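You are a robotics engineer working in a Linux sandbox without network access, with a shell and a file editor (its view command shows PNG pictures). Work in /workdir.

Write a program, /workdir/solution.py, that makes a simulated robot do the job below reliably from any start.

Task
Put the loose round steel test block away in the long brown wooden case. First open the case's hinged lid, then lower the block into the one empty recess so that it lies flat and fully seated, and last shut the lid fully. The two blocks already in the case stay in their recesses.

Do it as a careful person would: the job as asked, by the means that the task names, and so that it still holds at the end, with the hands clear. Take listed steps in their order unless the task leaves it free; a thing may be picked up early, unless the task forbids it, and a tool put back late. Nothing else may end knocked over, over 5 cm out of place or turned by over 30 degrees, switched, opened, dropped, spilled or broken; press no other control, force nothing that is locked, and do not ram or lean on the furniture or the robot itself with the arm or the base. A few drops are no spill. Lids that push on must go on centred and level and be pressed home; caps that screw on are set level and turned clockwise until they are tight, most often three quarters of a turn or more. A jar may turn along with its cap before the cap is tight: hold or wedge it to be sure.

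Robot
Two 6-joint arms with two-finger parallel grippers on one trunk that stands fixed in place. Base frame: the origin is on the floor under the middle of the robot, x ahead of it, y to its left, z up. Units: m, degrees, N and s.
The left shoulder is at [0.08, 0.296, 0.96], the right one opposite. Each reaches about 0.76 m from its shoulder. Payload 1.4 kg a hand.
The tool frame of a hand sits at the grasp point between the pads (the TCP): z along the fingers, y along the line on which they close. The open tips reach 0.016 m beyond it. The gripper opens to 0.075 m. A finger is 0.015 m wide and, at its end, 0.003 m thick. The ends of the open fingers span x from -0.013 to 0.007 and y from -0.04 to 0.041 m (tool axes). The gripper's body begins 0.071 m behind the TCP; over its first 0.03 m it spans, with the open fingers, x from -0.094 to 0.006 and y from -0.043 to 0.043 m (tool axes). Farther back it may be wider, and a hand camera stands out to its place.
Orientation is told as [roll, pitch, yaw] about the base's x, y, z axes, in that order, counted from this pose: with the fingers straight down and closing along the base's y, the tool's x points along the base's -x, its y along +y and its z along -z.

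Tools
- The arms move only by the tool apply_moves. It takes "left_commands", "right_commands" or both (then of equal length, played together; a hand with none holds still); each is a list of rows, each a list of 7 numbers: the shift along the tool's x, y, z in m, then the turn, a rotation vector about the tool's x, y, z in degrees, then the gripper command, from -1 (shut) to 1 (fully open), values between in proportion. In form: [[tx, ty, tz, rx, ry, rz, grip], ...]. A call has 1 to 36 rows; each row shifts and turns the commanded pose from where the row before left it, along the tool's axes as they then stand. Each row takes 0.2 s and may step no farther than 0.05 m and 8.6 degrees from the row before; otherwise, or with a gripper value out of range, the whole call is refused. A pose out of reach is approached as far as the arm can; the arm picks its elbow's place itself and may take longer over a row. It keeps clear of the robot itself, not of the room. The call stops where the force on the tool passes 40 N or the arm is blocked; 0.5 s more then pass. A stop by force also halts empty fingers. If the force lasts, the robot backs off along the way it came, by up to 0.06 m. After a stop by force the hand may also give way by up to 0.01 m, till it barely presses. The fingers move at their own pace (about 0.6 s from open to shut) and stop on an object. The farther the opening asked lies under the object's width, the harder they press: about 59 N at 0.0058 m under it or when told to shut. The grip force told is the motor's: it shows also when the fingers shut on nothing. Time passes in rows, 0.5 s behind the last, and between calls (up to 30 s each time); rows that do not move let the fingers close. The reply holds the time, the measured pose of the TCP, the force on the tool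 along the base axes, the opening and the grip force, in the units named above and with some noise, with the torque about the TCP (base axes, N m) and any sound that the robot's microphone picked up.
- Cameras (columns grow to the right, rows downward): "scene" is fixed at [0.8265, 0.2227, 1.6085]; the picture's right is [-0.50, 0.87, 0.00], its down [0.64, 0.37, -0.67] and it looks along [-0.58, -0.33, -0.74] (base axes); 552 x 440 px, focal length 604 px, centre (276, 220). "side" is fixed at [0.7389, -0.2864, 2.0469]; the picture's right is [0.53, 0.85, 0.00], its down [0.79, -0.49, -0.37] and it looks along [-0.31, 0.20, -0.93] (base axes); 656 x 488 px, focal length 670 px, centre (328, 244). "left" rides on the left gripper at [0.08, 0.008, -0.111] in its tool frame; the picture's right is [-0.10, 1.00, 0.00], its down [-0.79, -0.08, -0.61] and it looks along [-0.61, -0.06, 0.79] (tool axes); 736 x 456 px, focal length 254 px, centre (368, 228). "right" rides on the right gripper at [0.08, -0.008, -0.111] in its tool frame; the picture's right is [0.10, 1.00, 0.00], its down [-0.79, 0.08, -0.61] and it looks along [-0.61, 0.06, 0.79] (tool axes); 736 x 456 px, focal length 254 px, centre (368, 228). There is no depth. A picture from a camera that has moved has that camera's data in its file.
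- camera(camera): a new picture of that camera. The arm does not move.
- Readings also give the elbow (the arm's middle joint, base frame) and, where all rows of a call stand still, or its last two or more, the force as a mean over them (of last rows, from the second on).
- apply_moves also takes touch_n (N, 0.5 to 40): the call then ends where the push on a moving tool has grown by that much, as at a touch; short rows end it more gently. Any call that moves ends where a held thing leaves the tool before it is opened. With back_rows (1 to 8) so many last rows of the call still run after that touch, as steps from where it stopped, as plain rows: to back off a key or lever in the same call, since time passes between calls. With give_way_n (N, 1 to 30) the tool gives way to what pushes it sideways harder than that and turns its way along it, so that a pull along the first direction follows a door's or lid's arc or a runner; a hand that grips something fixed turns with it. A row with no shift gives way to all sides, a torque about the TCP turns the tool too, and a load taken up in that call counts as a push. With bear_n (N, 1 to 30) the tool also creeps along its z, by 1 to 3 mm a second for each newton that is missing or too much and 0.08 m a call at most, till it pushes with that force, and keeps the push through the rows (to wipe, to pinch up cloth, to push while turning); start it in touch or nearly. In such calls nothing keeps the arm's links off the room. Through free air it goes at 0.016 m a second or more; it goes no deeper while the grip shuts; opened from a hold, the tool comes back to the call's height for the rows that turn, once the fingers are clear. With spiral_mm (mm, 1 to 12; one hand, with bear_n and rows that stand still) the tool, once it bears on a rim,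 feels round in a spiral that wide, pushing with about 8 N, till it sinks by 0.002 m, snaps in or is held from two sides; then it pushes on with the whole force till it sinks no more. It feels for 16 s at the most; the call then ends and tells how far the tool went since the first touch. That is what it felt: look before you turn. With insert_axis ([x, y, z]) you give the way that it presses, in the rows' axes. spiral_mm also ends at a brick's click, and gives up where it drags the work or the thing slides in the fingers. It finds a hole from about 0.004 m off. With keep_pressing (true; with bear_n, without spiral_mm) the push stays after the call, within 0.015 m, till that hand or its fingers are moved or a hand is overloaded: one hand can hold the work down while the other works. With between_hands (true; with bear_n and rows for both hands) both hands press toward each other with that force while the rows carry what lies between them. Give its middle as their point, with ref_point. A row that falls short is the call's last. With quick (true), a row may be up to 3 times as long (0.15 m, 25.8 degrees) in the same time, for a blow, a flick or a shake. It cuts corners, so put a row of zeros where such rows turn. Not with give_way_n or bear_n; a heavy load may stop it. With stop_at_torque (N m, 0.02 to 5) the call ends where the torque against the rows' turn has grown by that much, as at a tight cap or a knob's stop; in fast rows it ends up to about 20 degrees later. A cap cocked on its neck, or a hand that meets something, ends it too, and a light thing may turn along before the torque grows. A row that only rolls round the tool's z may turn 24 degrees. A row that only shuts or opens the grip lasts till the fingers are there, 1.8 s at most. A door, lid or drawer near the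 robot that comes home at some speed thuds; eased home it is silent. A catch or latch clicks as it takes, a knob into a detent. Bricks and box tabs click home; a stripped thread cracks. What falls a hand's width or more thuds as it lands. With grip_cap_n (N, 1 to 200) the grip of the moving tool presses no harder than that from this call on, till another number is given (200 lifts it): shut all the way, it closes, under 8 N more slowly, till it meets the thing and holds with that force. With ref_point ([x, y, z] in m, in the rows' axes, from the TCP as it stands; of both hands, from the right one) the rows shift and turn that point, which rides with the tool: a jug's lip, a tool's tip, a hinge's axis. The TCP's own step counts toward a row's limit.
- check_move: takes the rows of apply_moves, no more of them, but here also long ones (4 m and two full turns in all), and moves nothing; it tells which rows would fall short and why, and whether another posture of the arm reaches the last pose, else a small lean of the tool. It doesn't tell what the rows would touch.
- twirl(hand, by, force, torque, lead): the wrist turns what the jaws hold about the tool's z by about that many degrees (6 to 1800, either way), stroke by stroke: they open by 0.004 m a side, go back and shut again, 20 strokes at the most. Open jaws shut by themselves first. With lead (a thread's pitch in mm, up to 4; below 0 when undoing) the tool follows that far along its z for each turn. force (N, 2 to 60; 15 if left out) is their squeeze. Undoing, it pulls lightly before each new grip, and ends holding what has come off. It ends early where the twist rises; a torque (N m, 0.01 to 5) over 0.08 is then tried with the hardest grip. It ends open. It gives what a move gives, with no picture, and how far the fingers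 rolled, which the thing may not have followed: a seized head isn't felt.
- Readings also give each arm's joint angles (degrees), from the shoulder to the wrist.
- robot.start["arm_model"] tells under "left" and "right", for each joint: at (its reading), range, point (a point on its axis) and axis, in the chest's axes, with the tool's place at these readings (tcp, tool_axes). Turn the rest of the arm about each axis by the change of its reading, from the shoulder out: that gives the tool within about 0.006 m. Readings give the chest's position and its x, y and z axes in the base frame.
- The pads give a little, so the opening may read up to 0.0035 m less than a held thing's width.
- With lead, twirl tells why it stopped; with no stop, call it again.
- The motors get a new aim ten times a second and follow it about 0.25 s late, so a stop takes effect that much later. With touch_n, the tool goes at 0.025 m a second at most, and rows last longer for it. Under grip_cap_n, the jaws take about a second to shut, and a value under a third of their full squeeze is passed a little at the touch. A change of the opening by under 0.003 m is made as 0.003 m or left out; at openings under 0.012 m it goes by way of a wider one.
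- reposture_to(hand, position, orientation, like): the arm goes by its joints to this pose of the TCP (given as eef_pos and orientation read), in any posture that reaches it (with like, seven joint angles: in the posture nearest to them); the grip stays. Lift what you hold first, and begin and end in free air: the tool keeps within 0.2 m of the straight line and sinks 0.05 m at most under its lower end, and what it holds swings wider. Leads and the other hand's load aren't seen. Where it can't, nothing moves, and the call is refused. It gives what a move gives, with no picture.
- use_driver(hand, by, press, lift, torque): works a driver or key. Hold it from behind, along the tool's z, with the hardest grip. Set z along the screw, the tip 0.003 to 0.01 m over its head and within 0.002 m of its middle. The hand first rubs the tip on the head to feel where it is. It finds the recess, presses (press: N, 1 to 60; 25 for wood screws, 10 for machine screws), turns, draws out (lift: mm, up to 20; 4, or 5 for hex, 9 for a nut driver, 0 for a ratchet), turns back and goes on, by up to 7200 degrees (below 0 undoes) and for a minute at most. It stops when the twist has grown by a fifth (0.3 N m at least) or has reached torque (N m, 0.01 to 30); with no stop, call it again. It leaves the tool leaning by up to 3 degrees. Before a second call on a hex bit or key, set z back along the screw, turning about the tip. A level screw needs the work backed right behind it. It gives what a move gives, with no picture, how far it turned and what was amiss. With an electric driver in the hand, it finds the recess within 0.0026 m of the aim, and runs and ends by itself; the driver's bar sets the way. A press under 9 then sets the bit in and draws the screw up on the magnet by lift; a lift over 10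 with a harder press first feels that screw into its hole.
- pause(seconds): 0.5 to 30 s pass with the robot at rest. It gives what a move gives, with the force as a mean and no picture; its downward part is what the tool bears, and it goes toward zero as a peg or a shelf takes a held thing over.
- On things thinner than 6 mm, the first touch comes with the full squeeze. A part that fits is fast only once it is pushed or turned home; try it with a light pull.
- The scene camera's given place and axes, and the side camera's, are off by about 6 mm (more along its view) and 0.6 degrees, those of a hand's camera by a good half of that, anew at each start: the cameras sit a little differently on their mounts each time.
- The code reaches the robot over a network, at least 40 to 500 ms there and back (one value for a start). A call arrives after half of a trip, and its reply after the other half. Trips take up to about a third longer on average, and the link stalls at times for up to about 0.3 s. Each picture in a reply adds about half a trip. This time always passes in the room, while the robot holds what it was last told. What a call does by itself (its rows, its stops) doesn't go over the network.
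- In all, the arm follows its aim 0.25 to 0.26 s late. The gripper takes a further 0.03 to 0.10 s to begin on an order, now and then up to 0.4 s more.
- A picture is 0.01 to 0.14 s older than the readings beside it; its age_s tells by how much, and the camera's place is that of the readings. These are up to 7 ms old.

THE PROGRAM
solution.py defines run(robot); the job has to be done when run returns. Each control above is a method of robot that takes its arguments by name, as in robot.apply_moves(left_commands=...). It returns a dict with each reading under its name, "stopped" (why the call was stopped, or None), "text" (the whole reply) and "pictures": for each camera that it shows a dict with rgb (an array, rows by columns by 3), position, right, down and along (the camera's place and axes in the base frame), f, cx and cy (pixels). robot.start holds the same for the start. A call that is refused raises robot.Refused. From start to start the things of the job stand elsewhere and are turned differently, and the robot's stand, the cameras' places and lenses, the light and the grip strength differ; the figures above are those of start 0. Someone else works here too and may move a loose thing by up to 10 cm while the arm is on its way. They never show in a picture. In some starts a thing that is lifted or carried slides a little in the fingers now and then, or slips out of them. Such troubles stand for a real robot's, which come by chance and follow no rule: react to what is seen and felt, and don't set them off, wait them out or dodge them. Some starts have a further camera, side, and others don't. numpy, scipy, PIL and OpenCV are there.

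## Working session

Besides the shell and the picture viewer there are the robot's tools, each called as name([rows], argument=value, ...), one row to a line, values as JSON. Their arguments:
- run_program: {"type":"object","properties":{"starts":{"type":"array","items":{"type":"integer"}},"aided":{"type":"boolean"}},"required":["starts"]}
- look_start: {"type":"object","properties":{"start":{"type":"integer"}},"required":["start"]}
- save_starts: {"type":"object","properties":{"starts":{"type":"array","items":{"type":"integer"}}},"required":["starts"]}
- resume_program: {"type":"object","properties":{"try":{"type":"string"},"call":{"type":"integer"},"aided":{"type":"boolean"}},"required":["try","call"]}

Start 0 reads:
time: 0.0
left_eef_pos: [0.3003, 0.2461, 1.0301]
left_orientation: [0.3, -0.4, 0.0]
left_ft_force: [0.2, 0.2, 0.5]
left_wrist_torque: [-0.01, 0.0, 0.01]
left_grip_width: 0.075
left_grasp_force: 0.1
left_joint angles: [10.9, 4.4, 0.0, 88.6, 86.8, 90.4, 11.0]
left_elbow: [0.099, 0.292, 1.2231]
right_eef_pos: [0.2995, -0.2561, 1.0294]
right_orientation: [0.4, -0.2, 0.0]
right_ft_force: [-0.3, -0.7, 0.3]
right_wrist_torque: [-0.03, 0.01, -0.02]
right_grip_width: 0.075
right_grasp_force: 0.1
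right_joint angles: [8.6, 3.9, 0.0, 89.2, 86.6, 89.6, 8.6]
right_elbow: [0.0981, -0.2937, 1.2231]
chest position: [-0.0, -0.0001, 0.96]
chest axes: [[1.0, -0.0002, 0.0], [0.0002, 1.0, 0.0], [0.0, 0.0, 1.0]]
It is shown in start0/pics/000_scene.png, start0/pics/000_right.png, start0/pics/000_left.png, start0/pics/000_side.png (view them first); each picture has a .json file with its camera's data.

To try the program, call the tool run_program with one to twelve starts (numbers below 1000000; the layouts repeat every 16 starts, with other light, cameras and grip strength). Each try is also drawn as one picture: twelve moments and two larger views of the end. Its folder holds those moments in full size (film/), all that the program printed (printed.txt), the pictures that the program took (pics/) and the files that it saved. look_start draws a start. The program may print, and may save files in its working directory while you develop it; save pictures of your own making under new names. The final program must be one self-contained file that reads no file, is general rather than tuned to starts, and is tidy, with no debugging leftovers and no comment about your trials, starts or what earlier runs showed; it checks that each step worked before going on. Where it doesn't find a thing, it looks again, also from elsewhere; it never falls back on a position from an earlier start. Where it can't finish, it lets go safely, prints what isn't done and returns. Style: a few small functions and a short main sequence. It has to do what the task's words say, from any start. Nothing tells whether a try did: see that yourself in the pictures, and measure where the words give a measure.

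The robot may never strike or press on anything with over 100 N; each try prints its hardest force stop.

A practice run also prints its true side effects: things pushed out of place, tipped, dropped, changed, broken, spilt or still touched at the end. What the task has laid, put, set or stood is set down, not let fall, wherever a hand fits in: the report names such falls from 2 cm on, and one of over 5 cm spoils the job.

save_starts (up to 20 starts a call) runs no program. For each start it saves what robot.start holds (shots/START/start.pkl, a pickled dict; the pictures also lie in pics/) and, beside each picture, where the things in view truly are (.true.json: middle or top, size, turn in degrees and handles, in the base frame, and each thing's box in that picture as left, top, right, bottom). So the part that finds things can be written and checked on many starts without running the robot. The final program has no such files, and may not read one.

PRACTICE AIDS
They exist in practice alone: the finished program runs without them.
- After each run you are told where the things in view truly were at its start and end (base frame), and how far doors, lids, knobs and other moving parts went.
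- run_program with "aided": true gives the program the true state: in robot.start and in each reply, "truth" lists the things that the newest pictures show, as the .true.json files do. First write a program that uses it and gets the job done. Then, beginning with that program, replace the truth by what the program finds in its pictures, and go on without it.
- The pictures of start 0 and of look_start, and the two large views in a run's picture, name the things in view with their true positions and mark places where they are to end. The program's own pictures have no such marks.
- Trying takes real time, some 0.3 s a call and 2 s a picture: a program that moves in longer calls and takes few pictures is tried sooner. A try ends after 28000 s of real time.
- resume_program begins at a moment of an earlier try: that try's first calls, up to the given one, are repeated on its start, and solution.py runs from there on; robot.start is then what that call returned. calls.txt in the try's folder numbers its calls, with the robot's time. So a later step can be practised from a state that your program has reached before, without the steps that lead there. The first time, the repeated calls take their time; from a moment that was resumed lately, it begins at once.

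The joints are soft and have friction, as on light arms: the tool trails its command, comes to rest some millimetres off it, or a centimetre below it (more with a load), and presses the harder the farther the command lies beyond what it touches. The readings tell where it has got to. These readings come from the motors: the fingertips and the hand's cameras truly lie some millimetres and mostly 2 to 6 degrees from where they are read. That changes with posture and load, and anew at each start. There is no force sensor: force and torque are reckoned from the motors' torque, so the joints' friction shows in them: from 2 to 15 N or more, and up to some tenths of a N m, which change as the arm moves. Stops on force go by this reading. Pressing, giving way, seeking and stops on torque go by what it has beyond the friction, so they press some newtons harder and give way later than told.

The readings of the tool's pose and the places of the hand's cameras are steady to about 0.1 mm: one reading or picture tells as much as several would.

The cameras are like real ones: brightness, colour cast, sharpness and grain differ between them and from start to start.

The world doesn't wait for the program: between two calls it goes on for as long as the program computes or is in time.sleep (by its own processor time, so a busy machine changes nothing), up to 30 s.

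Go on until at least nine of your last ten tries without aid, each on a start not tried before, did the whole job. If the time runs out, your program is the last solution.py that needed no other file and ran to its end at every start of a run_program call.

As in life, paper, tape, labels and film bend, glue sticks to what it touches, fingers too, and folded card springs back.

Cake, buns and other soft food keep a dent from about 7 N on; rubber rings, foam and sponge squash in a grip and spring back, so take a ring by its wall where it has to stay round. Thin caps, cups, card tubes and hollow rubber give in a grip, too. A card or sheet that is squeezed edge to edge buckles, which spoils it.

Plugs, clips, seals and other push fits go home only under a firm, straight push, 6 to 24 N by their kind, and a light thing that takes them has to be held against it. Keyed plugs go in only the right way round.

```bash
cd /workdir; ls -laR . | head -50; cat start0/pics/*.json; nproc; python3 -V
```

```text
.:
total 16
drwxr-xr-x  4 agent agent 4096 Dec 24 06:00 .
drwxr-xr-x 22 root  root  4096 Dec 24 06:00 ..
drwxr-xr-x  2 agent agent 4096 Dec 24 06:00 pics
drwxr-xr-x  3 agent agent 4096 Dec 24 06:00 start0

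./pics:
total 8
drwxr-xr-x 2 agent agent 4096 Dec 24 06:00 .
drwxr-xr-x 4 agent agent 4096 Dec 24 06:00 ..

./start0:
total 12
drwxr-xr-x 3 agent agent 4096 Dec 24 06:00 .
drwxr-xr-x 4 agent agent 4096 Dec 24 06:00 ..
drwxr-xr-x 2 agent agent 4096 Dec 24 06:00 pics

./start0/pics:
total 1592
drwxr-xr-x 2 agent agent   4096 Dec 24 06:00 .
drwxr-xr-x 3 agent agent   4096 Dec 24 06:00 ..
-rw-r--r-- 1 agent agent    197 Jan  1  1970 000_left.json
-rw-r--r-- 1 agent agent 458863 Jan  1  1970 000_left.png
-rw-r--r-- 1 agent agent    197 Jan  1  1970 000_right.json
-rw-r--r-- 1 agent agent 383532 Jan  1  1970 000_right.png
-rw-r--r-- 1 agent agent    197 Jan  1  1970 000_scene.json
-rw-r--r-- 1 agent agent 326331 Jan  1  1970 000_scene.png
-rw-r--r-- 1 agent agent    197 Jan  1  1970 000_side.json
-rw-r--r-- 1 agent agent 428211 Jan  1  1970 000_side.png
{"position": [0.2186, 0.2531, 1.1403], "right": [0.0962, 0.9954, 0.0041], "down": [0.7842, -0.0783, 0.6156], "along": [0.613, -0.0559, -0.788], "f": 253.5, "cx": 368.0, "cy": 228.0, "age_s": 0.024}{"position": [0.2187, -0.2645, 1.1399], "right": [-0.0977, 0.9952, 0.006], "down": [0.7858, 0.0734, 0.6141], "along": [0.6106, 0.0648, -0.7893], "f": 253.5, "cx": 368.0, "cy": 228.0, "age_s": 0.03}{"position": [0.8265, 0.2227, 1.6085], "right": [-0.4989, 0.8667, 0.0], "down": [0.6448, 0.3712, -0.6681], "along": [-0.579, -0.3333, -0.7441], "f": 604.4, "cx": 276.0, "cy": 220.0, "age_s": 0.088}{"position": [0.7389, -0.2864, 2.0469], "right": [0.5304, 0.8478, 0.0], "down": [0.7878, -0.4929, -0.3695], "along": [-0.3132, 0.196, -0.9292], "f": 670.4, "cx": 328.0, "cy": 244.0, "age_s": 0.096}2
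Python 3.13.15
```

View /workdir/start0/pics/000_scene.png

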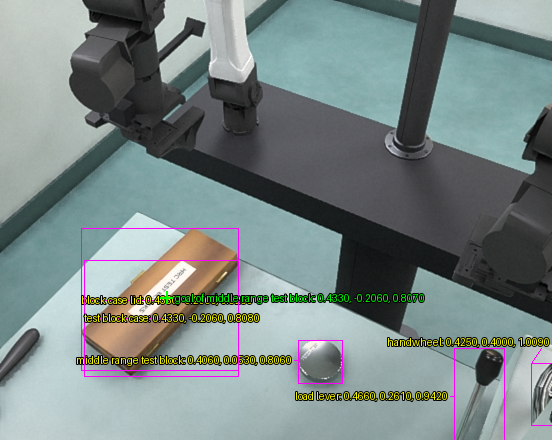

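View /workdir/start0/pics/000_right.png

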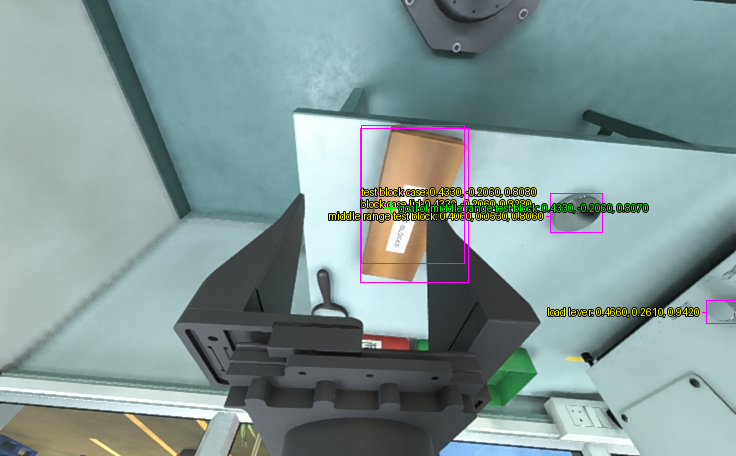

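View /workdir/start0/pics/000_left.png

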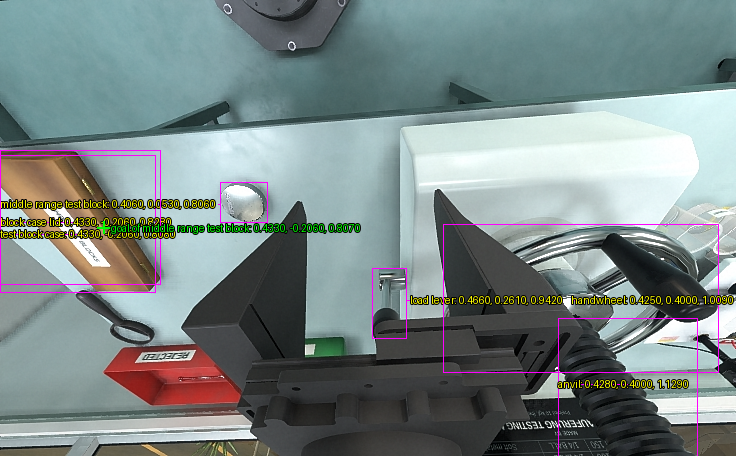

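View /workdir/start0/pics/000_side.png

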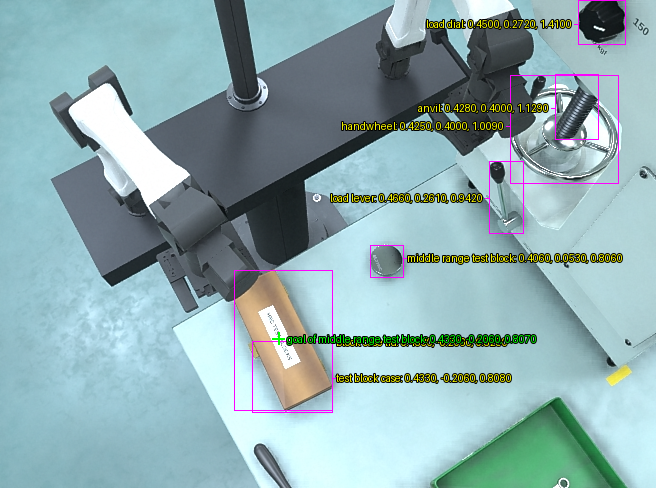

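save_starts(starts=[0,1,2,3,4,5,6,7,8,9,10,11,12,13,14,15])

```text
shots/0: start.pkl, pics/000_scene.true.json, pics/000_right.true.json, pics/000_left.true.json, pics/000_side.true.json
shots/1: start.pkl, pics/000_scene.true.json, pics/000_right.true.json, pics/000_left.true.json, pics/000_side.true.json
shots/2: start.pkl, pics/000_scene.true.json, pics/000_right.true.json, pics/000_left.true.json, pics/000_side.true.json
shots/3: start.pkl, pics/000_scene.true.json, pics/000_right.true.json, pics/000_left.true.json, pics/000_side.true.json
shots/4: start.pkl, pics/000_scene.true.json, pics/000_right.true.json, pics/000_left.true.json, pics/000_side.true.json
shots/5: start.pkl, pics/000_scene.true.json, pics/000_right.true.json, pics/000_left.true.json, pics/000_side.true.json
shots/6: start.pkl, pics/000_scene.true.json, pics/000_right.true.json, pics/000_left.true.json, pics/000_side.true.json
shots/7: start.pkl, pics/000_scene.true.json, pics/000_right.true.json, pics/000_left.true.json, pics/000_side.true.json
shots/8: start.pkl, pics/000_scene.true.json, pics/000_right.true.json, pics/000_left.true.json, pics/000_side.true.json
shots/9: start.pkl, pics/000_scene.true.json, pics/000_right.true.json, pics/000_left.true.json, pics/000_side.true.json
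shots/10: start.pkl, pics/000_scene.true.json, pics/000_right.true.json, pics/000_left.true.json, pics/000_side.true.json
shots/11: start.pkl, pics/000_scene.true.json, pics/000_right.true.json, pics/000_left.true.json, pics/000_side.true.json
shots/12: start.pkl, pics/000_scene.true.json, pics/000_right.true.json, pics/000_left.true.json, pics/000_side.true.json
shots/13: start.pkl, pics/000_scene.true.json, pics/000_right.true.json, pics/000_left.true.json, pics/000_side.true.json
shots/14: start.pkl, pics/000_scene.true.json, pics/000_right.true.json, pics/000_left.true.json, pics/000_side.true.json
shots/15: start.pkl, pics/000_scene.true.json, pics/000_right.true.json, pics/000_left.true.json, pics/000_side.true.json
```

```bash
cd /workdir; ls shots/0/pics; cat shots/0/pics/000_scene.true.json; echo; cat shots/0/pics/000_side.true.json; echo; python3 -c "
import pickle,pprint
d=pickle.load(open('shots/0/start.pkl','rb'))
for k,v in d.items():
    if k=='pictures':
        for c,p in v.items(): print(c,{a:(b if a!='rgb' else b.shape) for a,b in p.items()})
    else: print(k, repr(v))
"
```

```text
000_left.json
000_left.png
000_left.true.json
000_right.json
000_right.png
000_right.true.json
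000_scene.json
000_scene.png
000_scene.true.json
000_side.json
000_side.png
000_side.true.json
{"time_s": 0.0, "things": [{"name": "block case lid", "centre": [0.433, -0.206, 0.828], "handles": [[0.428, -0.261, 0.822]], "moves": "turns", "axis": [-1.0, 0.1, 0.0], "pivot": [0.438, -0.157, 0.816], "now": -0.0, "shut_open": [0.0, 105.0], "box": [81, 228, 238, 370]}, {"name": "middle range test block", "centre": [0.406, 0.053, 0.806], "size": [0.064, 0.064, 0.012], "yaw": -10.0, "tilt": 0, "foot_top_z": [0.8, 0.812], "box": [298, 340, 342, 383]}, {"name": "block case", "top": [0.433, -0.206, 0.807], "size": [0.236, 0.082], "yaw": -6.0}, {"name": "load lever", "centre": [0.466, 0.261, 0.942], "handles": [[0.427, 0.255, 1.009]], "moves": "turns", "axis": [0.0, 1.0, 0.0], "pivot": [0.49, 0.285, 0.9], "now": -0.0, "shut_open": [0.0, 60.0], "box": [454, 348, 504, 440]}, {"name": "handwheel", "centre": [0.425, 0.4, 1.009], "handles": [[0.339, 0.4, 1.05]], "moves": "turns", "axis": [0.0, 0.0, -1.0], "pivot": [0.428, 0.4, 1.0], "now": -0.0, "shut_open": [-1350.0, 1560.0], "box": [531, 363, 552, 425]}, {"name": "anvil", "centre": [0.428, 0.4, 1.129], "moves": "slides", "axis": [0.0, 0.0, 1.0], "now": -0.0, "shut_open": [-0.03, 0.035]}, {"name": "test block case", "centre": [0.433, -0.206, 0.808], "size": [0.25, 0.096, 0.016], "yaw": -6.0, "tilt": 0, "foot_top_z": [0.8, 0.816], "box": [84, 260, 238, 376]}, {"name": "load dial", "centre": [0.45, 0.272, 1.41], "handles": [[0.45, 0.269, 1.41]], "moves": "turns", "axis": [0.0, 1.0, 0.0], "pivot": [0.45, 0.285, 1.41], "now": 60.0, "shut_open": [-60.0, 60.0]}]}
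{"time_s": 0.0, "things": [{"name": "block case lid", "centre": [0.433, -0.206, 0.828], "handles": [[0.428, -0.261, 0.822]], "moves": "turns", "axis": [-1.0, 0.1, 0.0], "pivot": [0.438, -0.157, 0.816], "now": -0.0, "shut_open": [0.0, 105.0], "box": [234, 270, 332, 410]}, {"name": "middle range test block", "centre": [0.406, 0.053, 0.806], "size": [0.064, 0.064, 0.012], "yaw": -10.0, "tilt": 0, "foot_top_z": [0.8, 0.812], "box": [370, 245, 403, 277]}, {"name": "block case", "top": [0.433, -0.206, 0.807], "size": [0.236, 0.082], "yaw": -6.0}, {"name": "load lever", "centre": [0.466, 0.261, 0.942], "handles": [[0.427, 0.255, 1.009]], "moves": "turns", "axis": [0.0, 1.0, 0.0], "pivot": [0.49, 0.285, 0.9], "now": -0.0, "shut_open": [0.0, 60.0], "box": [489, 161, 523, 233]}, {"name": "handwheel", "centre": [0.425, 0.4, 1.009], "handles": [[0.339, 0.4, 1.05]], "moves": "turns", "axis": [0.0, 0.0, -1.0], "pivot": [0.428, 0.4, 1.0], "now": -0.0, "shut_open": [-1350.0, 1560.0], "box": [510, 75, 618, 183]}, {"name": "anvil", "centre": [0.428, 0.4, 1.129], "moves": "slides", "axis": [0.0, 0.0, 1.0], "now": -0.0, "shut_open": [-0.03, 0.035], "box": [555, 74, 598, 139]}, {"name": "test block case", "centre": [0.433, -0.206, 0.808], "size": [0.25, 0.096, 0.016], "yaw": -6.0, "tilt": 0, "foot_top_z": [0.8, 0.816], "box": [252, 341, 332, 412]}, {"name": "load dial", "centre": [0.45, 0.272, 1.41], "handles": [[0.45, 0.269, 1.41]], "moves": "turns", "axis": [0.0, 1.0, 0.0], "pivot": [0.45, 0.285, 1.41], "now": 60.0, "shut_open": [-60.0, 60.0], "box": [578, 0, 625, 44]}]}
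stopped None
text 'time: 0.0\nleft_eef_pos: [0.3003, 0.2461, 1.0301]\nleft_orientation: [0.3, -0.4, 0.0]\nleft_ft_force: [0.2, 0.2, 0.5]\nleft_wrist_torque: [-0.01, 0.0, 0.01]\nleft_grip_width: 0.075\nleft_grasp_force: 0.1\nleft_joint angles: [10.9, 4.4, 0.0, 88.6, 86.8, 90.4, 11.0]\nleft_elbow: [0.099, 0.292, 1.2231]\nright_eef_pos: [0.2995, -0.2561, 1.0294]\nright_orientation: [0.4, -0.2, 0.0]\nright_ft_force: [-0.3, -0.7, 0.3]\nright_wrist_torque: [-0.03, 0.01, -0.02]\nright_grip_width: 0.075\nright_grasp_force: 0.1\nright_joint angles: [8.6, 3.9, 0.0, 89.2, 86.6, 89.6, 8.6]\nright_elbow: [0.0981, -0.2937, 1.2231]\nchest position: [-0.0, -0.0001, 0.96]\nchest axes: [[1.0, -0.0002, 0.0], [0.0002, 1.0, 0.0], [0.0, 0.0, 1.0]]'
time 0.0
left_eef_pos [0.3003, 0.2461, 1.0301]
left_orientation [0.3, -0.4, 0.0]
left_ft_force [0.2, 0.2, 0.5]
left_wrist_torque [-0.01, 0.0, 0.01]
left_grip_width 0.075
left_grasp_force 0.1
left_joint angles [10.9, 4.4, 0.0, 88.6, 86.8, 90.4, 11.0]
left_elbow [0.099, 0.292, 1.2231]
right_eef_pos [0.2995, -0.2561, 1.0294]
right_orientation [0.4, -0.2, 0.0]
right_ft_force [-0.3, -0.7, 0.3]
right_wrist_torque [-0.03, 0.01, -0.02]
right_grip_width 0.075
right_grasp_force 0.1
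right_joint angles [8.6, 3.9, 0.0, 89.2, 86.6, 89.6, 8.6]
right_elbow [0.0981, -0.2937, 1.2231]
chest position [-0.0, -0.0001, 0.96]
chest axes [[1.0, -0.0002, 0.0], [0.0002, 1.0, 0.0], [0.0, 0.0, 1.0]]
scene {'position': array([0.8265, 0.2227, 1.6085]), 'right': array([-0.4989,  0.8667,  0.    ]), 'down': array([ 0.6448,  0.3712, -0.6681]), 'along': array([-0.579 , -0.3333, -0.7441]), 'f': 604.4, 'cx': 276.0, 'cy': 220.0, 'age_s': 0.088, 'rgb': (440, 552, 3)}
right {'position': array([ 0.2187, -0.2645,  1.1399]), 'right': array([-0.0977,  0.9952,  0.006 ]), 'down': array([0.7858, 0.0734, 0.6141]), 'along': array([ 0.6106,  0.0648, -0.7893]), 'f': 253.5, 'cx': 368.0, 'cy': 228.0, 'age_s': 0.03, 'rgb': (456, 736, 3)}
left {'position': array([0.2186, 0.2531, 1.1403]), 'right': array([0.0962, 0.9954, 0.0041]), 'down': array([ 0.7842, -0.0783,  0.6156]), 'along': array([ 0.613 , -0.0559, -0.788 ]), 'f': 253.5, 'cx': 368.0, 'cy': 228.0, 'age_s': 0.024, 'rgb': (456, 736, 3)}
side {'position': array([ 0.7389, -0.2864,  2.0469]), 'right': array([0.5304, 0.8478, 0.    ]), 'down': array([ 0.7878, -0.4929, -0.3695]), 'along': array([-0.3132,  0.196 , -0.9292]), 'f': 670.4, 'cx': 328.0, 'cy': 244.0, 'age_s': 0.096, 'rgb': (488, 656, 3)}
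arm_model {'left': {'at': [10.94, 4.37, 0.0, 88.55, 86.78, 90.36, 10.98], 'range': [[-148.0, 173.0], [-88.0, 118.0], [0.0, 0.0], [2.0, 175.0], [-88.0, 88.0], [2.0, 178.0], [-118.0, 118.0]], 'point': [[0.06, 0.3, -0.0409], [0.0796, 0.2962, 0.0], [0.0796, 0.2962, 0.0], [0.0994, 0.2924, 0.2632], [0.3426, 0.2453, 0.3106], [0.3818, 0.2378, 0.2368], [0.3432, 0.2455, 0.2013]], 'axis': [[0.0, 0.0, -1.0], [0.1898, 0.9818, 0.0], [0.0, 0.0, 0.0], [0.1898, 0.9818, 0.0], [0.1898, 0.9818, 0.0], [0.9818, -0.1898, 0.005], [-0.0061, -0.0052, 1.0]], 'slides': [False, False, False, False, False, False, False], 'tcp': [0.3, 0.2461, 0.0701], 'tool_axes': [[-1.0, -0.0006, -0.0061], [-0.0007, 1.0, 0.0052], [0.0061, 0.0052, -1.0]]}, 'right': {'at': [8.58, 3.92, 0.0, 89.24, 86.59, 89.59, 8.59], 'range': [[-148.0, 173.0], [-88.0, 118.0], [0.0, 0.0], [2.0, 175.0], [-88.0, 88.0], [2.0, 178.0], [-118.0, 118.0]], 'point': [[0.06, -0.3, -0.0409], [0.0798, -0.297, 0.0], [0.0798, -0.297, 0.0], [0.0976, -0.2943, 0.2634], [0.3428, -0.2573, 0.3098], [0.3822, -0.2514, 0.236], [0.3432, -0.257, 0.2005]], 'axis': [[0.0, 0.0, 1.0], [-0.1492, 0.9888, 0.0], [0.0, 0.0, 0.0], [-0.1492, 0.9888, 0.0], [-0.1492, 0.9888, 0.0], [-0.9888, -0.1492, -0.0044], [0.0033, 0.0078, -1.0]], 'slides': [False, False, False, False, False, False, False], 'tcp': [0.2997, -0.256, 0.0693], 'tool_axes': [[-1.0, 0.0002, -0.0033], [0.0002, 1.0, 0.0078], [0.0033, 0.0078, -1.0]]}}
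```

```bash
cd /workdir; python3 -c "
import json,glob,pickle
for s in range(16):
    d=pickle.load(open(f'shots/{s}/start.pkl','rb'))
    print('---',s,list(d['pictures']),d['left_eef_pos'],d['right_eef_pos'],d['chest position'] if 'chest position' in d else '')
    seen={}
    for f in glob.glob(f'shots/{s}/pics/*.true.json'):
        t=json.load(open(f))
        t=t if isinstance(t,list) else t.get('things',t)
        for o in t:
            seen[o['name']]={k:v for k,v in o.items() if k not in('name','box')}
    for k in sorted(seen): 
        if 'block' in k or 'lever' in k: print('  ',k,seen[k])
"
```

```text
--- 0 ['scene', 'right', 'left', 'side'] [0.3003, 0.2461, 1.0301] [0.2995, -0.2561, 1.0294] [-0.0, -0.0001, 0.96]
   block case {'top': [0.433, -0.206, 0.807], 'size': [0.236, 0.082], 'yaw': -6.0}
   block case lid {'centre': [0.433, -0.206, 0.828], 'handles': [[0.428, -0.261, 0.822]], 'moves': 'turns', 'axis': [-1.0, 0.1, 0.0], 'pivot': [0.438, -0.157, 0.816], 'now': -0.0, 'shut_open': [0.0, 105.0]}
   load lever {'centre': [0.466, 0.261, 0.942], 'handles': [[0.427, 0.255, 1.009]], 'moves': 'turns', 'axis': [0.0, 1.0, 0.0], 'pivot': [0.49, 0.285, 0.9], 'now': -0.0, 'shut_open': [0.0, 60.0]}
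   middle range test block {'centre': [0.406, 0.053, 0.806], 'size': [0.064, 0.064, 0.012], 'yaw': -10.0, 'tilt': 0, 'foot_top_z': [0.8, 0.812]}
   test block case {'centre': [0.433, -0.206, 0.808], 'size': [0.25, 0.096, 0.016], 'yaw': -6.0, 'tilt': 0, 'foot_top_z': [0.8, 0.816]}
--- 1 ['scene', 'right', 'left', 'side'] [0.2985, 0.2435, 1.0301] [0.2862, -0.1696, 1.0297] [-0.0, 0.0, 0.9599]
   block case {'top': [0.569, -0.037, 0.807], 'size': [0.236, 0.082], 'yaw': -79.0}
   block case lid {'centre': [0.569, -0.037, 0.828], 'handles': [[0.515, -0.047, 0.822]], 'moves': 'turns', 'axis': [-0.18, 0.98, 0.0], 'pivot': [0.618, -0.028, 0.816], 'now': -0.0, 'shut_open': [0.0, 105.0]}
   load lever {'centre': [0.466, 0.261, 0.942], 'handles': [[0.427, 0.255, 1.009]], 'moves': 'turns', 'axis': [0.0, 1.0, 0.0], 'pivot': [0.49, 0.285, 0.9], 'now': -0.0, 'shut_open': [0.0, 60.0]}
   middle range test block {'centre': [0.352, 0.025, 0.806], 'size': [0.064, 0.064, 0.012], 'yaw': 111.0, 'tilt': 0, 'foot_top_z': [0.8, 0.812]}
   test block case {'centre': [0.569, -0.037, 0.808], 'size': [0.25, 0.096, 0.016], 'yaw': -79.0, 'tilt': 0, 'foot_top_z': [0.8, 0.816]}
--- 2 ['scene', 'right', 'left', 'side'] [0.256, 0.0864, 1.0282] [0.27, -0.1936, 1.0287] [-0.0, 0.0001, 0.9601]
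   block case {'top': [0.487, -0.131, 0.807], 'size': [0.236, 0.082], 'yaw': 130.0}
   block case lid {'centre': [0.488, -0.13, 0.828], 'handles': [[0.529, -0.096, 0.822]], 'moves': 'turns', 'axis': [0.64, -0.77, 0.0], 'pivot': [0.449, -0.162, 0.816], 'now': -0.0, 'shut_open': [0.0, 105.0]}
   middle range test block {'centre': [0.581, 0.139, 0.806], 'size': [0.064, 0.064, 0.012], 'yaw': 115.0, 'tilt': 0, 'foot_top_z': [0.8, 0.812]}
   test block case {'centre': [0.487, -0.131, 0.808], 'size': [0.25, 0.096, 0.016], 'yaw': 130.0, 'tilt': 0, 'foot_top_z': [0.8, 0.816]}
--- 3 ['scene', 'right', 'left', 'side'] [0.2507, 0.1072, 1.0298] [0.2532, -0.1008, 1.0294] [0.0, -0.0, 0.9599]
   block case {'top': [0.492, -0.015, 0.807], 'size': [0.236, 0.082], 'yaw': -103.0}
   block case lid {'centre': [0.492, -0.015, 0.828], 'handles': [[0.438, -0.003, 0.822]], 'moves': 'turns', 'axis': [0.22, 0.97, 0.0], 'pivot': [0.54, -0.026, 0.816], 'now': -0.0, 'shut_open': [0.0, 105.0]}
   load lever {'centre': [0.466, 0.161, 0.942], 'handles': [[0.427, 0.155, 1.009]], 'moves': 'turns', 'axis': [0.0, 1.0, 0.0], 'pivot': [0.49, 0.185, 0.9], 'now': -0.0, 'shut_open': [0.0, 60.0]}
   middle range test block {'centre': [0.36, -0.046, 0.806], 'size': [0.064, 0.064, 0.012], 'yaw': 9.0, 'tilt': 0, 'foot_top_z': [0.8, 0.812]}
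   test block case {'centre': [0.492, -0.015, 0.808], 'size': [0.25, 0.096, 0.016], 'yaw': -103.0, 'tilt': 0, 'foot_top_z': [0.8, 0.816]}
--- 4 ['scene', 'right', 'left', 'side'] [0.3191, 0.2337, 1.0295] [0.3941, -0.3001, 0.8845] [0.0001, 0.0002, 0.96]
   block case {'top': [0.582, 0.173, 0.807], 'size': [0.236, 0.082], 'yaw': -70.0}
   block case lid {'centre': [0.582, 0.173, 0.828], 'handles': [[0.53, 0.154, 0.822]], 'moves': 'turns', 'axis': [-0.34, 0.94, 0.0], 'pivot': [0.629, 0.19, 0.816], 'now': -0.0, 'shut_open': [0.0, 105.0]}
   load lever {'centre': [0.466, 0.311, 0.942], 'handles': [[0.427, 0.305, 1.009]], 'moves': 'turns', 'axis': [0.0, 1.0, 0.0], 'pivot': [0.49, 0.335, 0.9], 'now': -0.0, 'shut_open': [0.0, 60.0]}
   middle range test block {'centre': [0.358, 0.079, 0.806], 'size': [0.064, 0.064, 0.012], 'yaw': 68.0, 'tilt': 0, 'foot_top_z': [0.8, 0.812]}
   test block case {'centre': [0.582, 0.173, 0.808], 'size': [0.25, 0.096, 0.016], 'yaw': -70.0, 'tilt': 0, 'foot_top_z': [0.8, 0.816]}
--- 5 ['scene', 'right', 'left', 'side'] [0.2563, 0.0971, 1.03] [0.2475, -0.1166, 1.0295] [0.0001, -0.0002, 0.96]
   block case {'top': [0.631, 0.015, 0.807], 'size': [0.236, 0.082], 'yaw': -143.0}
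   block case lid {'centre': [0.631, 0.015, 0.828], 'handles': [[0.598, 0.059, 0.822]], 'moves': 'turns', 'axis': [0.8, 0.6, 0.0], 'pivot': [0.661, -0.025, 0.816], 'now': -0.0, 'shut_open': [0.0, 105.0]}
   load lever {'centre': [0.516, 0.211, 0.942], 'handles': [[0.477, 0.205, 1.009]], 'moves': 'turns', 'axis': [0.0, 1.0, 0.0], 'pivot': [0.54, 0.235, 0.9], 'now': -0.0, 'shut_open': [0.0, 60.0]}
   middle range test block {'centre': [0.441, -0.043, 0.806], 'size': [0.064, 0.064, 0.012], 'yaw': 119.0, 'tilt': 0, 'foot_top_z': [0.8, 0.812]}
   test block case {'centre': [0.631, 0.015, 0.808], 'size': [0.25, 0.096, 0.016], 'yaw': -143.0, 'tilt': 0, 'foot_top_z': [0.8, 0.816]}
--- 6 ['scene', 'right', 'left', 'side'] [0.2994, 0.246, 1.0285] [0.2964, -0.1504, 1.0294] [0.0002, -0.0002, 0.9599]
   block case {'top': [0.602, -0.068, 0.807], 'size': [0.236, 0.082], 'yaw': -31.0}
   block case lid {'centre': [0.602, -0.068, 0.828], 'handles': [[0.574, -0.115, 0.822]], 'moves': 'turns', 'axis': [-0.86, 0.51, 0.0], 'pivot': [0.627, -0.026, 0.816], 'now': -0.0, 'shut_open': [0.0, 105.0]}
   load lever {'centre': [0.516, 0.211, 0.942], 'handles': [[0.477, 0.205, 1.009]], 'moves': 'turns', 'axis': [0.0, 1.0, 0.0], 'pivot': [0.54, 0.235, 0.9], 'now': -0.0, 'shut_open': [0.0, 60.0]}
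   middle range test block {'centre': [0.389, 0.005, 0.806], 'size': [0.064, 0.064, 0.012], 'yaw': -111.0, 'tilt': 0, 'foot_top_z': [0.8, 0.812]}
   test block case {'centre': [0.602, -0.068, 0.808], 'size': [0.25, 0.096, 0.016], 'yaw': -31.0, 'tilt': 0, 'foot_top_z': [0.8, 0.816]}
--- 7 ['scene', 'right', 'left', 'side'] [0.2365, 0.4618, 1.0339] [0.283, -0.336, 1.0292] [-0.0001, 0.0001, 0.9599]
   block case {'top': [0.422, -0.196, 0.807], 'size': [0.236, 0.082], 'yaw': -4.0}
   block case lid {'centre': [0.422, -0.196, 0.828], 'handles': [[0.418, -0.251, 0.822]], 'moves': 'turns', 'axis': [-1.0, 0.07, 0.0], 'pivot': [0.425, -0.147, 0.816], 'now': -0.0, 'shut_open': [0.0, 105.0]}
   load lever {'centre': [0.466, 0.211, 0.942], 'handles': [[0.427, 0.205, 1.009]], 'moves': 'turns', 'axis': [0.0, 1.0, 0.0], 'pivot': [0.49, 0.235, 0.9], 'now': -0.0, 'shut_open': [0.0, 60.0]}
   middle range test block {'centre': [0.409, -0.025, 0.806], 'size': [0.064, 0.064, 0.012], 'yaw': -176.0, 'tilt': 0, 'foot_top_z': [0.8, 0.812]}
   test block case {'centre': [0.422, -0.196, 0.808], 'size': [0.25, 0.096, 0.016], 'yaw': -4.0, 'tilt': 0, 'foot_top_z': [0.8, 0.816]}
--- 8 ['scene', 'right', 'left', 'side'] [0.2992, 0.2453, 1.0284] [0.2837, -0.176, 1.0294] [0.0002, -0.0001, 0.96]
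   block case {'top': [0.578, -0.047, 0.807], 'size': [0.236, 0.082], 'yaw': -42.0}
   block case lid {'centre': [0.578, -0.047, 0.828], 'handles': [[0.542, -0.088, 0.822]], 'moves': 'turns', 'axis': [-0.75, 0.66, 0.0], 'pivot': [0.611, -0.01, 0.816], 'now': -0.0, 'shut_open': [0.0, 105.0]}
   load lever {'centre': [0.466, 0.261, 0.942], 'handles': [[0.427, 0.255, 1.009]], 'moves': 'turns', 'axis': [0.0, 1.0, 0.0], 'pivot': [0.49, 0.285, 0.9], 'now': -0.0, 'shut_open': [0.0, 60.0]}
   middle range test block {'centre': [0.392, 0.043, 0.806], 'size': [0.064, 0.064, 0.012], 'yaw': 95.0, 'tilt': 0, 'foot_top_z': [0.8, 0.812]}
   test block case {'centre': [0.578, -0.047, 0.808], 'size': [0.25, 0.096, 0.016], 'yaw': -42.0, 'tilt': 0, 'foot_top_z': [0.8, 0.816]}
--- 9 ['scene', 'right', 'left', 'side'] [0.2985, 0.246, 1.0296] [0.293, -0.2634, 1.0295] [-0.0001, 0.0001, 0.96]
   block case {'top': [0.517, -0.15, 0.807], 'size': [0.236, 0.082], 'yaw': 0.0}
   block case lid {'centre': [0.517, -0.151, 0.828], 'handles': [[0.517, -0.205, 0.822]], 'moves': 'turns', 'axis': [-1.0, 0.0, 0.0], 'pivot': [0.517, -0.101, 0.816], 'now': -0.0, 'shut_open': [0.0, 105.0]}
   load lever {'centre': [0.466, 0.261, 0.942], 'handles': [[0.427, 0.255, 1.009]], 'moves': 'turns', 'axis': [0.0, 1.0, 0.0], 'pivot': [0.49, 0.285, 0.9], 'now': -0.0, 'shut_open': [0.0, 60.0]}
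   middle range test block {'centre': [0.418, 0.01, 0.806], 'size': [0.064, 0.064, 0.012], 'yaw': 40.0, 'tilt': 0, 'foot_top_z': [0.8, 0.812]}
   test block case {'centre': [0.517, -0.15, 0.808], 'size': [0.25, 0.096, 0.016], 'yaw': 0.0, 'tilt': 0, 'foot_top_z': [0.8, 0.816]}
--- 10 ['scene', 'right', 'left', 'side'] [0.2996, 0.2455, 1.0287] [0.2873, -0.1684, 1.0293] [0.0, -0.0001, 0.9599]
   block case {'top': [0.553, -0.11, 0.807], 'size': [0.236, 0.082], 'yaw': 25.0}
   block case lid {'centre': [0.553, -0.11, 0.828], 'handles': [[0.576, -0.16, 0.822]], 'moves': 'turns', 'axis': [-0.91, -0.42, 0.0], 'pivot': [0.532, -0.065, 0.816], 'now': -0.0, 'shut_open': [0.0, 105.0]}
   load lever {'centre': [0.516, 0.211, 0.942], 'handles': [[0.477, 0.205, 1.009]], 'moves': 'turns', 'axis': [0.0, 1.0, 0.0], 'pivot': [0.54, 0.235, 0.9], 'now': -0.0, 'shut_open': [0.0, 60.0]}
   middle range test block {'centre': [0.454, 0.065, 0.806], 'size': [0.064, 0.064, 0.012], 'yaw': -63.0, 'tilt': 0, 'foot_top_z': [0.8, 0.812]}
   test block case {'centre': [0.553, -0.11, 0.808], 'size': [0.25, 0.096, 0.016], 'yaw': 25.0, 'tilt': 0, 'foot_top_z': [0.8, 0.816]}
--- 11 ['scene', 'right', 'left', 'side'] [0.3009, 0.146, 1.0286] [0.3938, -0.3004, 0.8841] [-0.0001, -0.0, 0.9599]
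   block case {'top': [0.555, 0.015, 0.807], 'size': [0.236, 0.082], 'yaw': -117.0}
   block case lid {'centre': [0.555, 0.015, 0.828], 'handles': [[0.506, 0.04, 0.822]], 'moves': 'turns', 'axis': [0.46, 0.89, 0.0], 'pivot': [0.599, -0.008, 0.816], 'now': -0.0, 'shut_open': [0.0, 105.0]}
   load lever {'centre': [0.466, 0.261, 0.942], 'handles': [[0.427, 0.255, 1.009]], 'moves': 'turns', 'axis': [0.0, 1.0, 0.0], 'pivot': [0.49, 0.285, 0.9], 'now': -0.0, 'shut_open': [0.0, 60.0]}
   middle range test block {'centre': [0.365, 0.116, 0.806], 'size': [0.064, 0.064, 0.012], 'yaw': 15.0, 'tilt': 0, 'foot_top_z': [0.8, 0.812]}
   test block case {'centre': [0.555, 0.015, 0.808], 'size': [0.25, 0.096, 0.016], 'yaw': -117.0, 'tilt': 0, 'foot_top_z': [0.8, 0.816]}
--- 12 ['scene', 'right', 'left', 'side'] [0.2599, 0.0876, 1.0285] [0.2495, -0.112, 1.0294] [-0.0, -0.0001, 0.9599]
   block case {'top': [0.55, -0.014, 0.807], 'size': [0.236, 0.082], 'yaw': -58.0}
   block case lid {'centre': [0.55, -0.014, 0.828], 'handles': [[0.503, -0.043, 0.822]], 'moves': 'turns', 'axis': [-0.53, 0.85, 0.0], 'pivot': [0.592, 0.012, 0.816], 'now': -0.0, 'shut_open': [0.0, 105.0]}
   load lever {'centre': [0.466, 0.161, 0.942], 'handles': [[0.427, 0.155, 1.009]], 'moves': 'turns', 'axis': [0.0, 1.0, 0.0], 'pivot': [0.49, 0.185, 0.9], 'now': -0.0, 'shut_open': [0.0, 60.0]}
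   middle range test block {'centre': [0.365, -0.027, 0.806], 'size': [0.064, 0.064, 0.012], 'yaw': -127.0, 'tilt': 0, 'foot_top_z': [0.8, 0.812]}
   test block case {'centre': [0.55, -0.014, 0.808], 'size': [0.25, 0.096, 0.016], 'yaw': -58.0, 'tilt': 0, 'foot_top_z': [0.8, 0.816]}
--- 13 ['scene', 'right', 'left', 'side'] [0.2996, 0.2443, 1.0286] [0.2852, -0.1738, 1.0292] [-0.0001, -0.0001, 0.96]
   block case {'top': [0.524, -0.082, 0.807], 'size': [0.236, 0.082], 'yaw': -6.0}
   block case lid {'centre': [0.524, -0.083, 0.828], 'handles': [[0.518, -0.137, 0.822]], 'moves': 'turns', 'axis': [-0.99, 0.11, 0.0], 'pivot': [0.529, -0.033, 0.816], 'now': -0.0, 'shut_open': [0.0, 105.0]}
   load lever {'centre': [0.466, 0.261, 0.942], 'handles': [[0.427, 0.255, 1.009]], 'moves': 'turns', 'axis': [0.0, 1.0, 0.0], 'pivot': [0.49, 0.285, 0.9], 'now': -0.0, 'shut_open': [0.0, 60.0]}
   middle range test block {'centre': [0.431, 0.053, 0.806], 'size': [0.064, 0.064, 0.012], 'yaw': 9.0, 'tilt': 0, 'foot_top_z': [0.8, 0.812]}
   test block case {'centre': [0.524, -0.082, 0.808], 'size': [0.25, 0.096, 0.016], 'yaw': -6.0, 'tilt': 0, 'foot_top_z': [0.8, 0.816]}
--- 14 ['scene', 'right', 'left', 'side'] [0.296, 0.1545, 1.0296] [0.2498, -0.1124, 1.0293] [0.0, 0.0, 0.96]
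   block case {'top': [0.507, -0.049, 0.807], 'size': [0.236, 0.082], 'yaw': 177.0}
   block case lid {'centre': [0.507, -0.049, 0.828], 'handles': [[0.51, 0.006, 0.822]], 'moves': 'turns', 'axis': [1.0, -0.05, 0.0], 'pivot': [0.505, -0.099, 0.816], 'now': -0.0, 'shut_open': [0.0, 105.0]}
   load lever {'centre': [0.516, 0.311, 0.942], 'handles': [[0.477, 0.305, 1.009]], 'moves': 'turns', 'axis': [0.0, 1.0, 0.0], 'pivot': [0.54, 0.335, 0.9], 'now': -0.0, 'shut_open': [0.0, 60.0]}
   middle range test block {'centre': [0.442, 0.158, 0.806], 'size': [0.064, 0.064, 0.012], 'yaw': -87.0, 'tilt': 0, 'foot_top_z': [0.8, 0.812]}
   test block case {'centre': [0.507, -0.049, 0.808], 'size': [0.25, 0.096, 0.016], 'yaw': 177.0, 'tilt': 0, 'foot_top_z': [0.8, 0.816]}
--- 15 ['scene', 'right', 'left', 'side'] [0.2496, 0.1099, 1.0292] [0.2514, -0.1087, 1.0287] [0.0001, 0.0, 0.96]
   block case {'top': [0.576, 0.032, 0.807], 'size': [0.236, 0.082], 'yaw': -37.0}
   block case lid {'centre': [0.576, 0.032, 0.828], 'handles': [[0.543, -0.012, 0.822]], 'moves': 'turns', 'axis': [-0.8, 0.6, 0.0], 'pivot': [0.606, 0.072, 0.816], 'now': -0.0, 'shut_open': [0.0, 105.0]}
   load lever {'centre': [0.466, 0.261, 0.942], 'handles': [[0.427, 0.255, 1.009]], 'moves': 'turns', 'axis': [0.0, 1.0, 0.0], 'pivot': [0.49, 0.285, 0.9], 'now': -0.0, 'shut_open': [0.0, 60.0]}
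   middle range test block {'centre': [0.373, -0.143, 0.806], 'size': [0.064, 0.064, 0.012], 'yaw': -22.0, 'tilt': 0, 'foot_top_z': [0.8, 0.812]}
   test block case {'centre': [0.576, 0.032, 0.808], 'size': [0.25, 0.096, 0.016], 'yaw': -37.0, 'tilt': 0, 'foot_top_z': [0.8, 0.816]}
```

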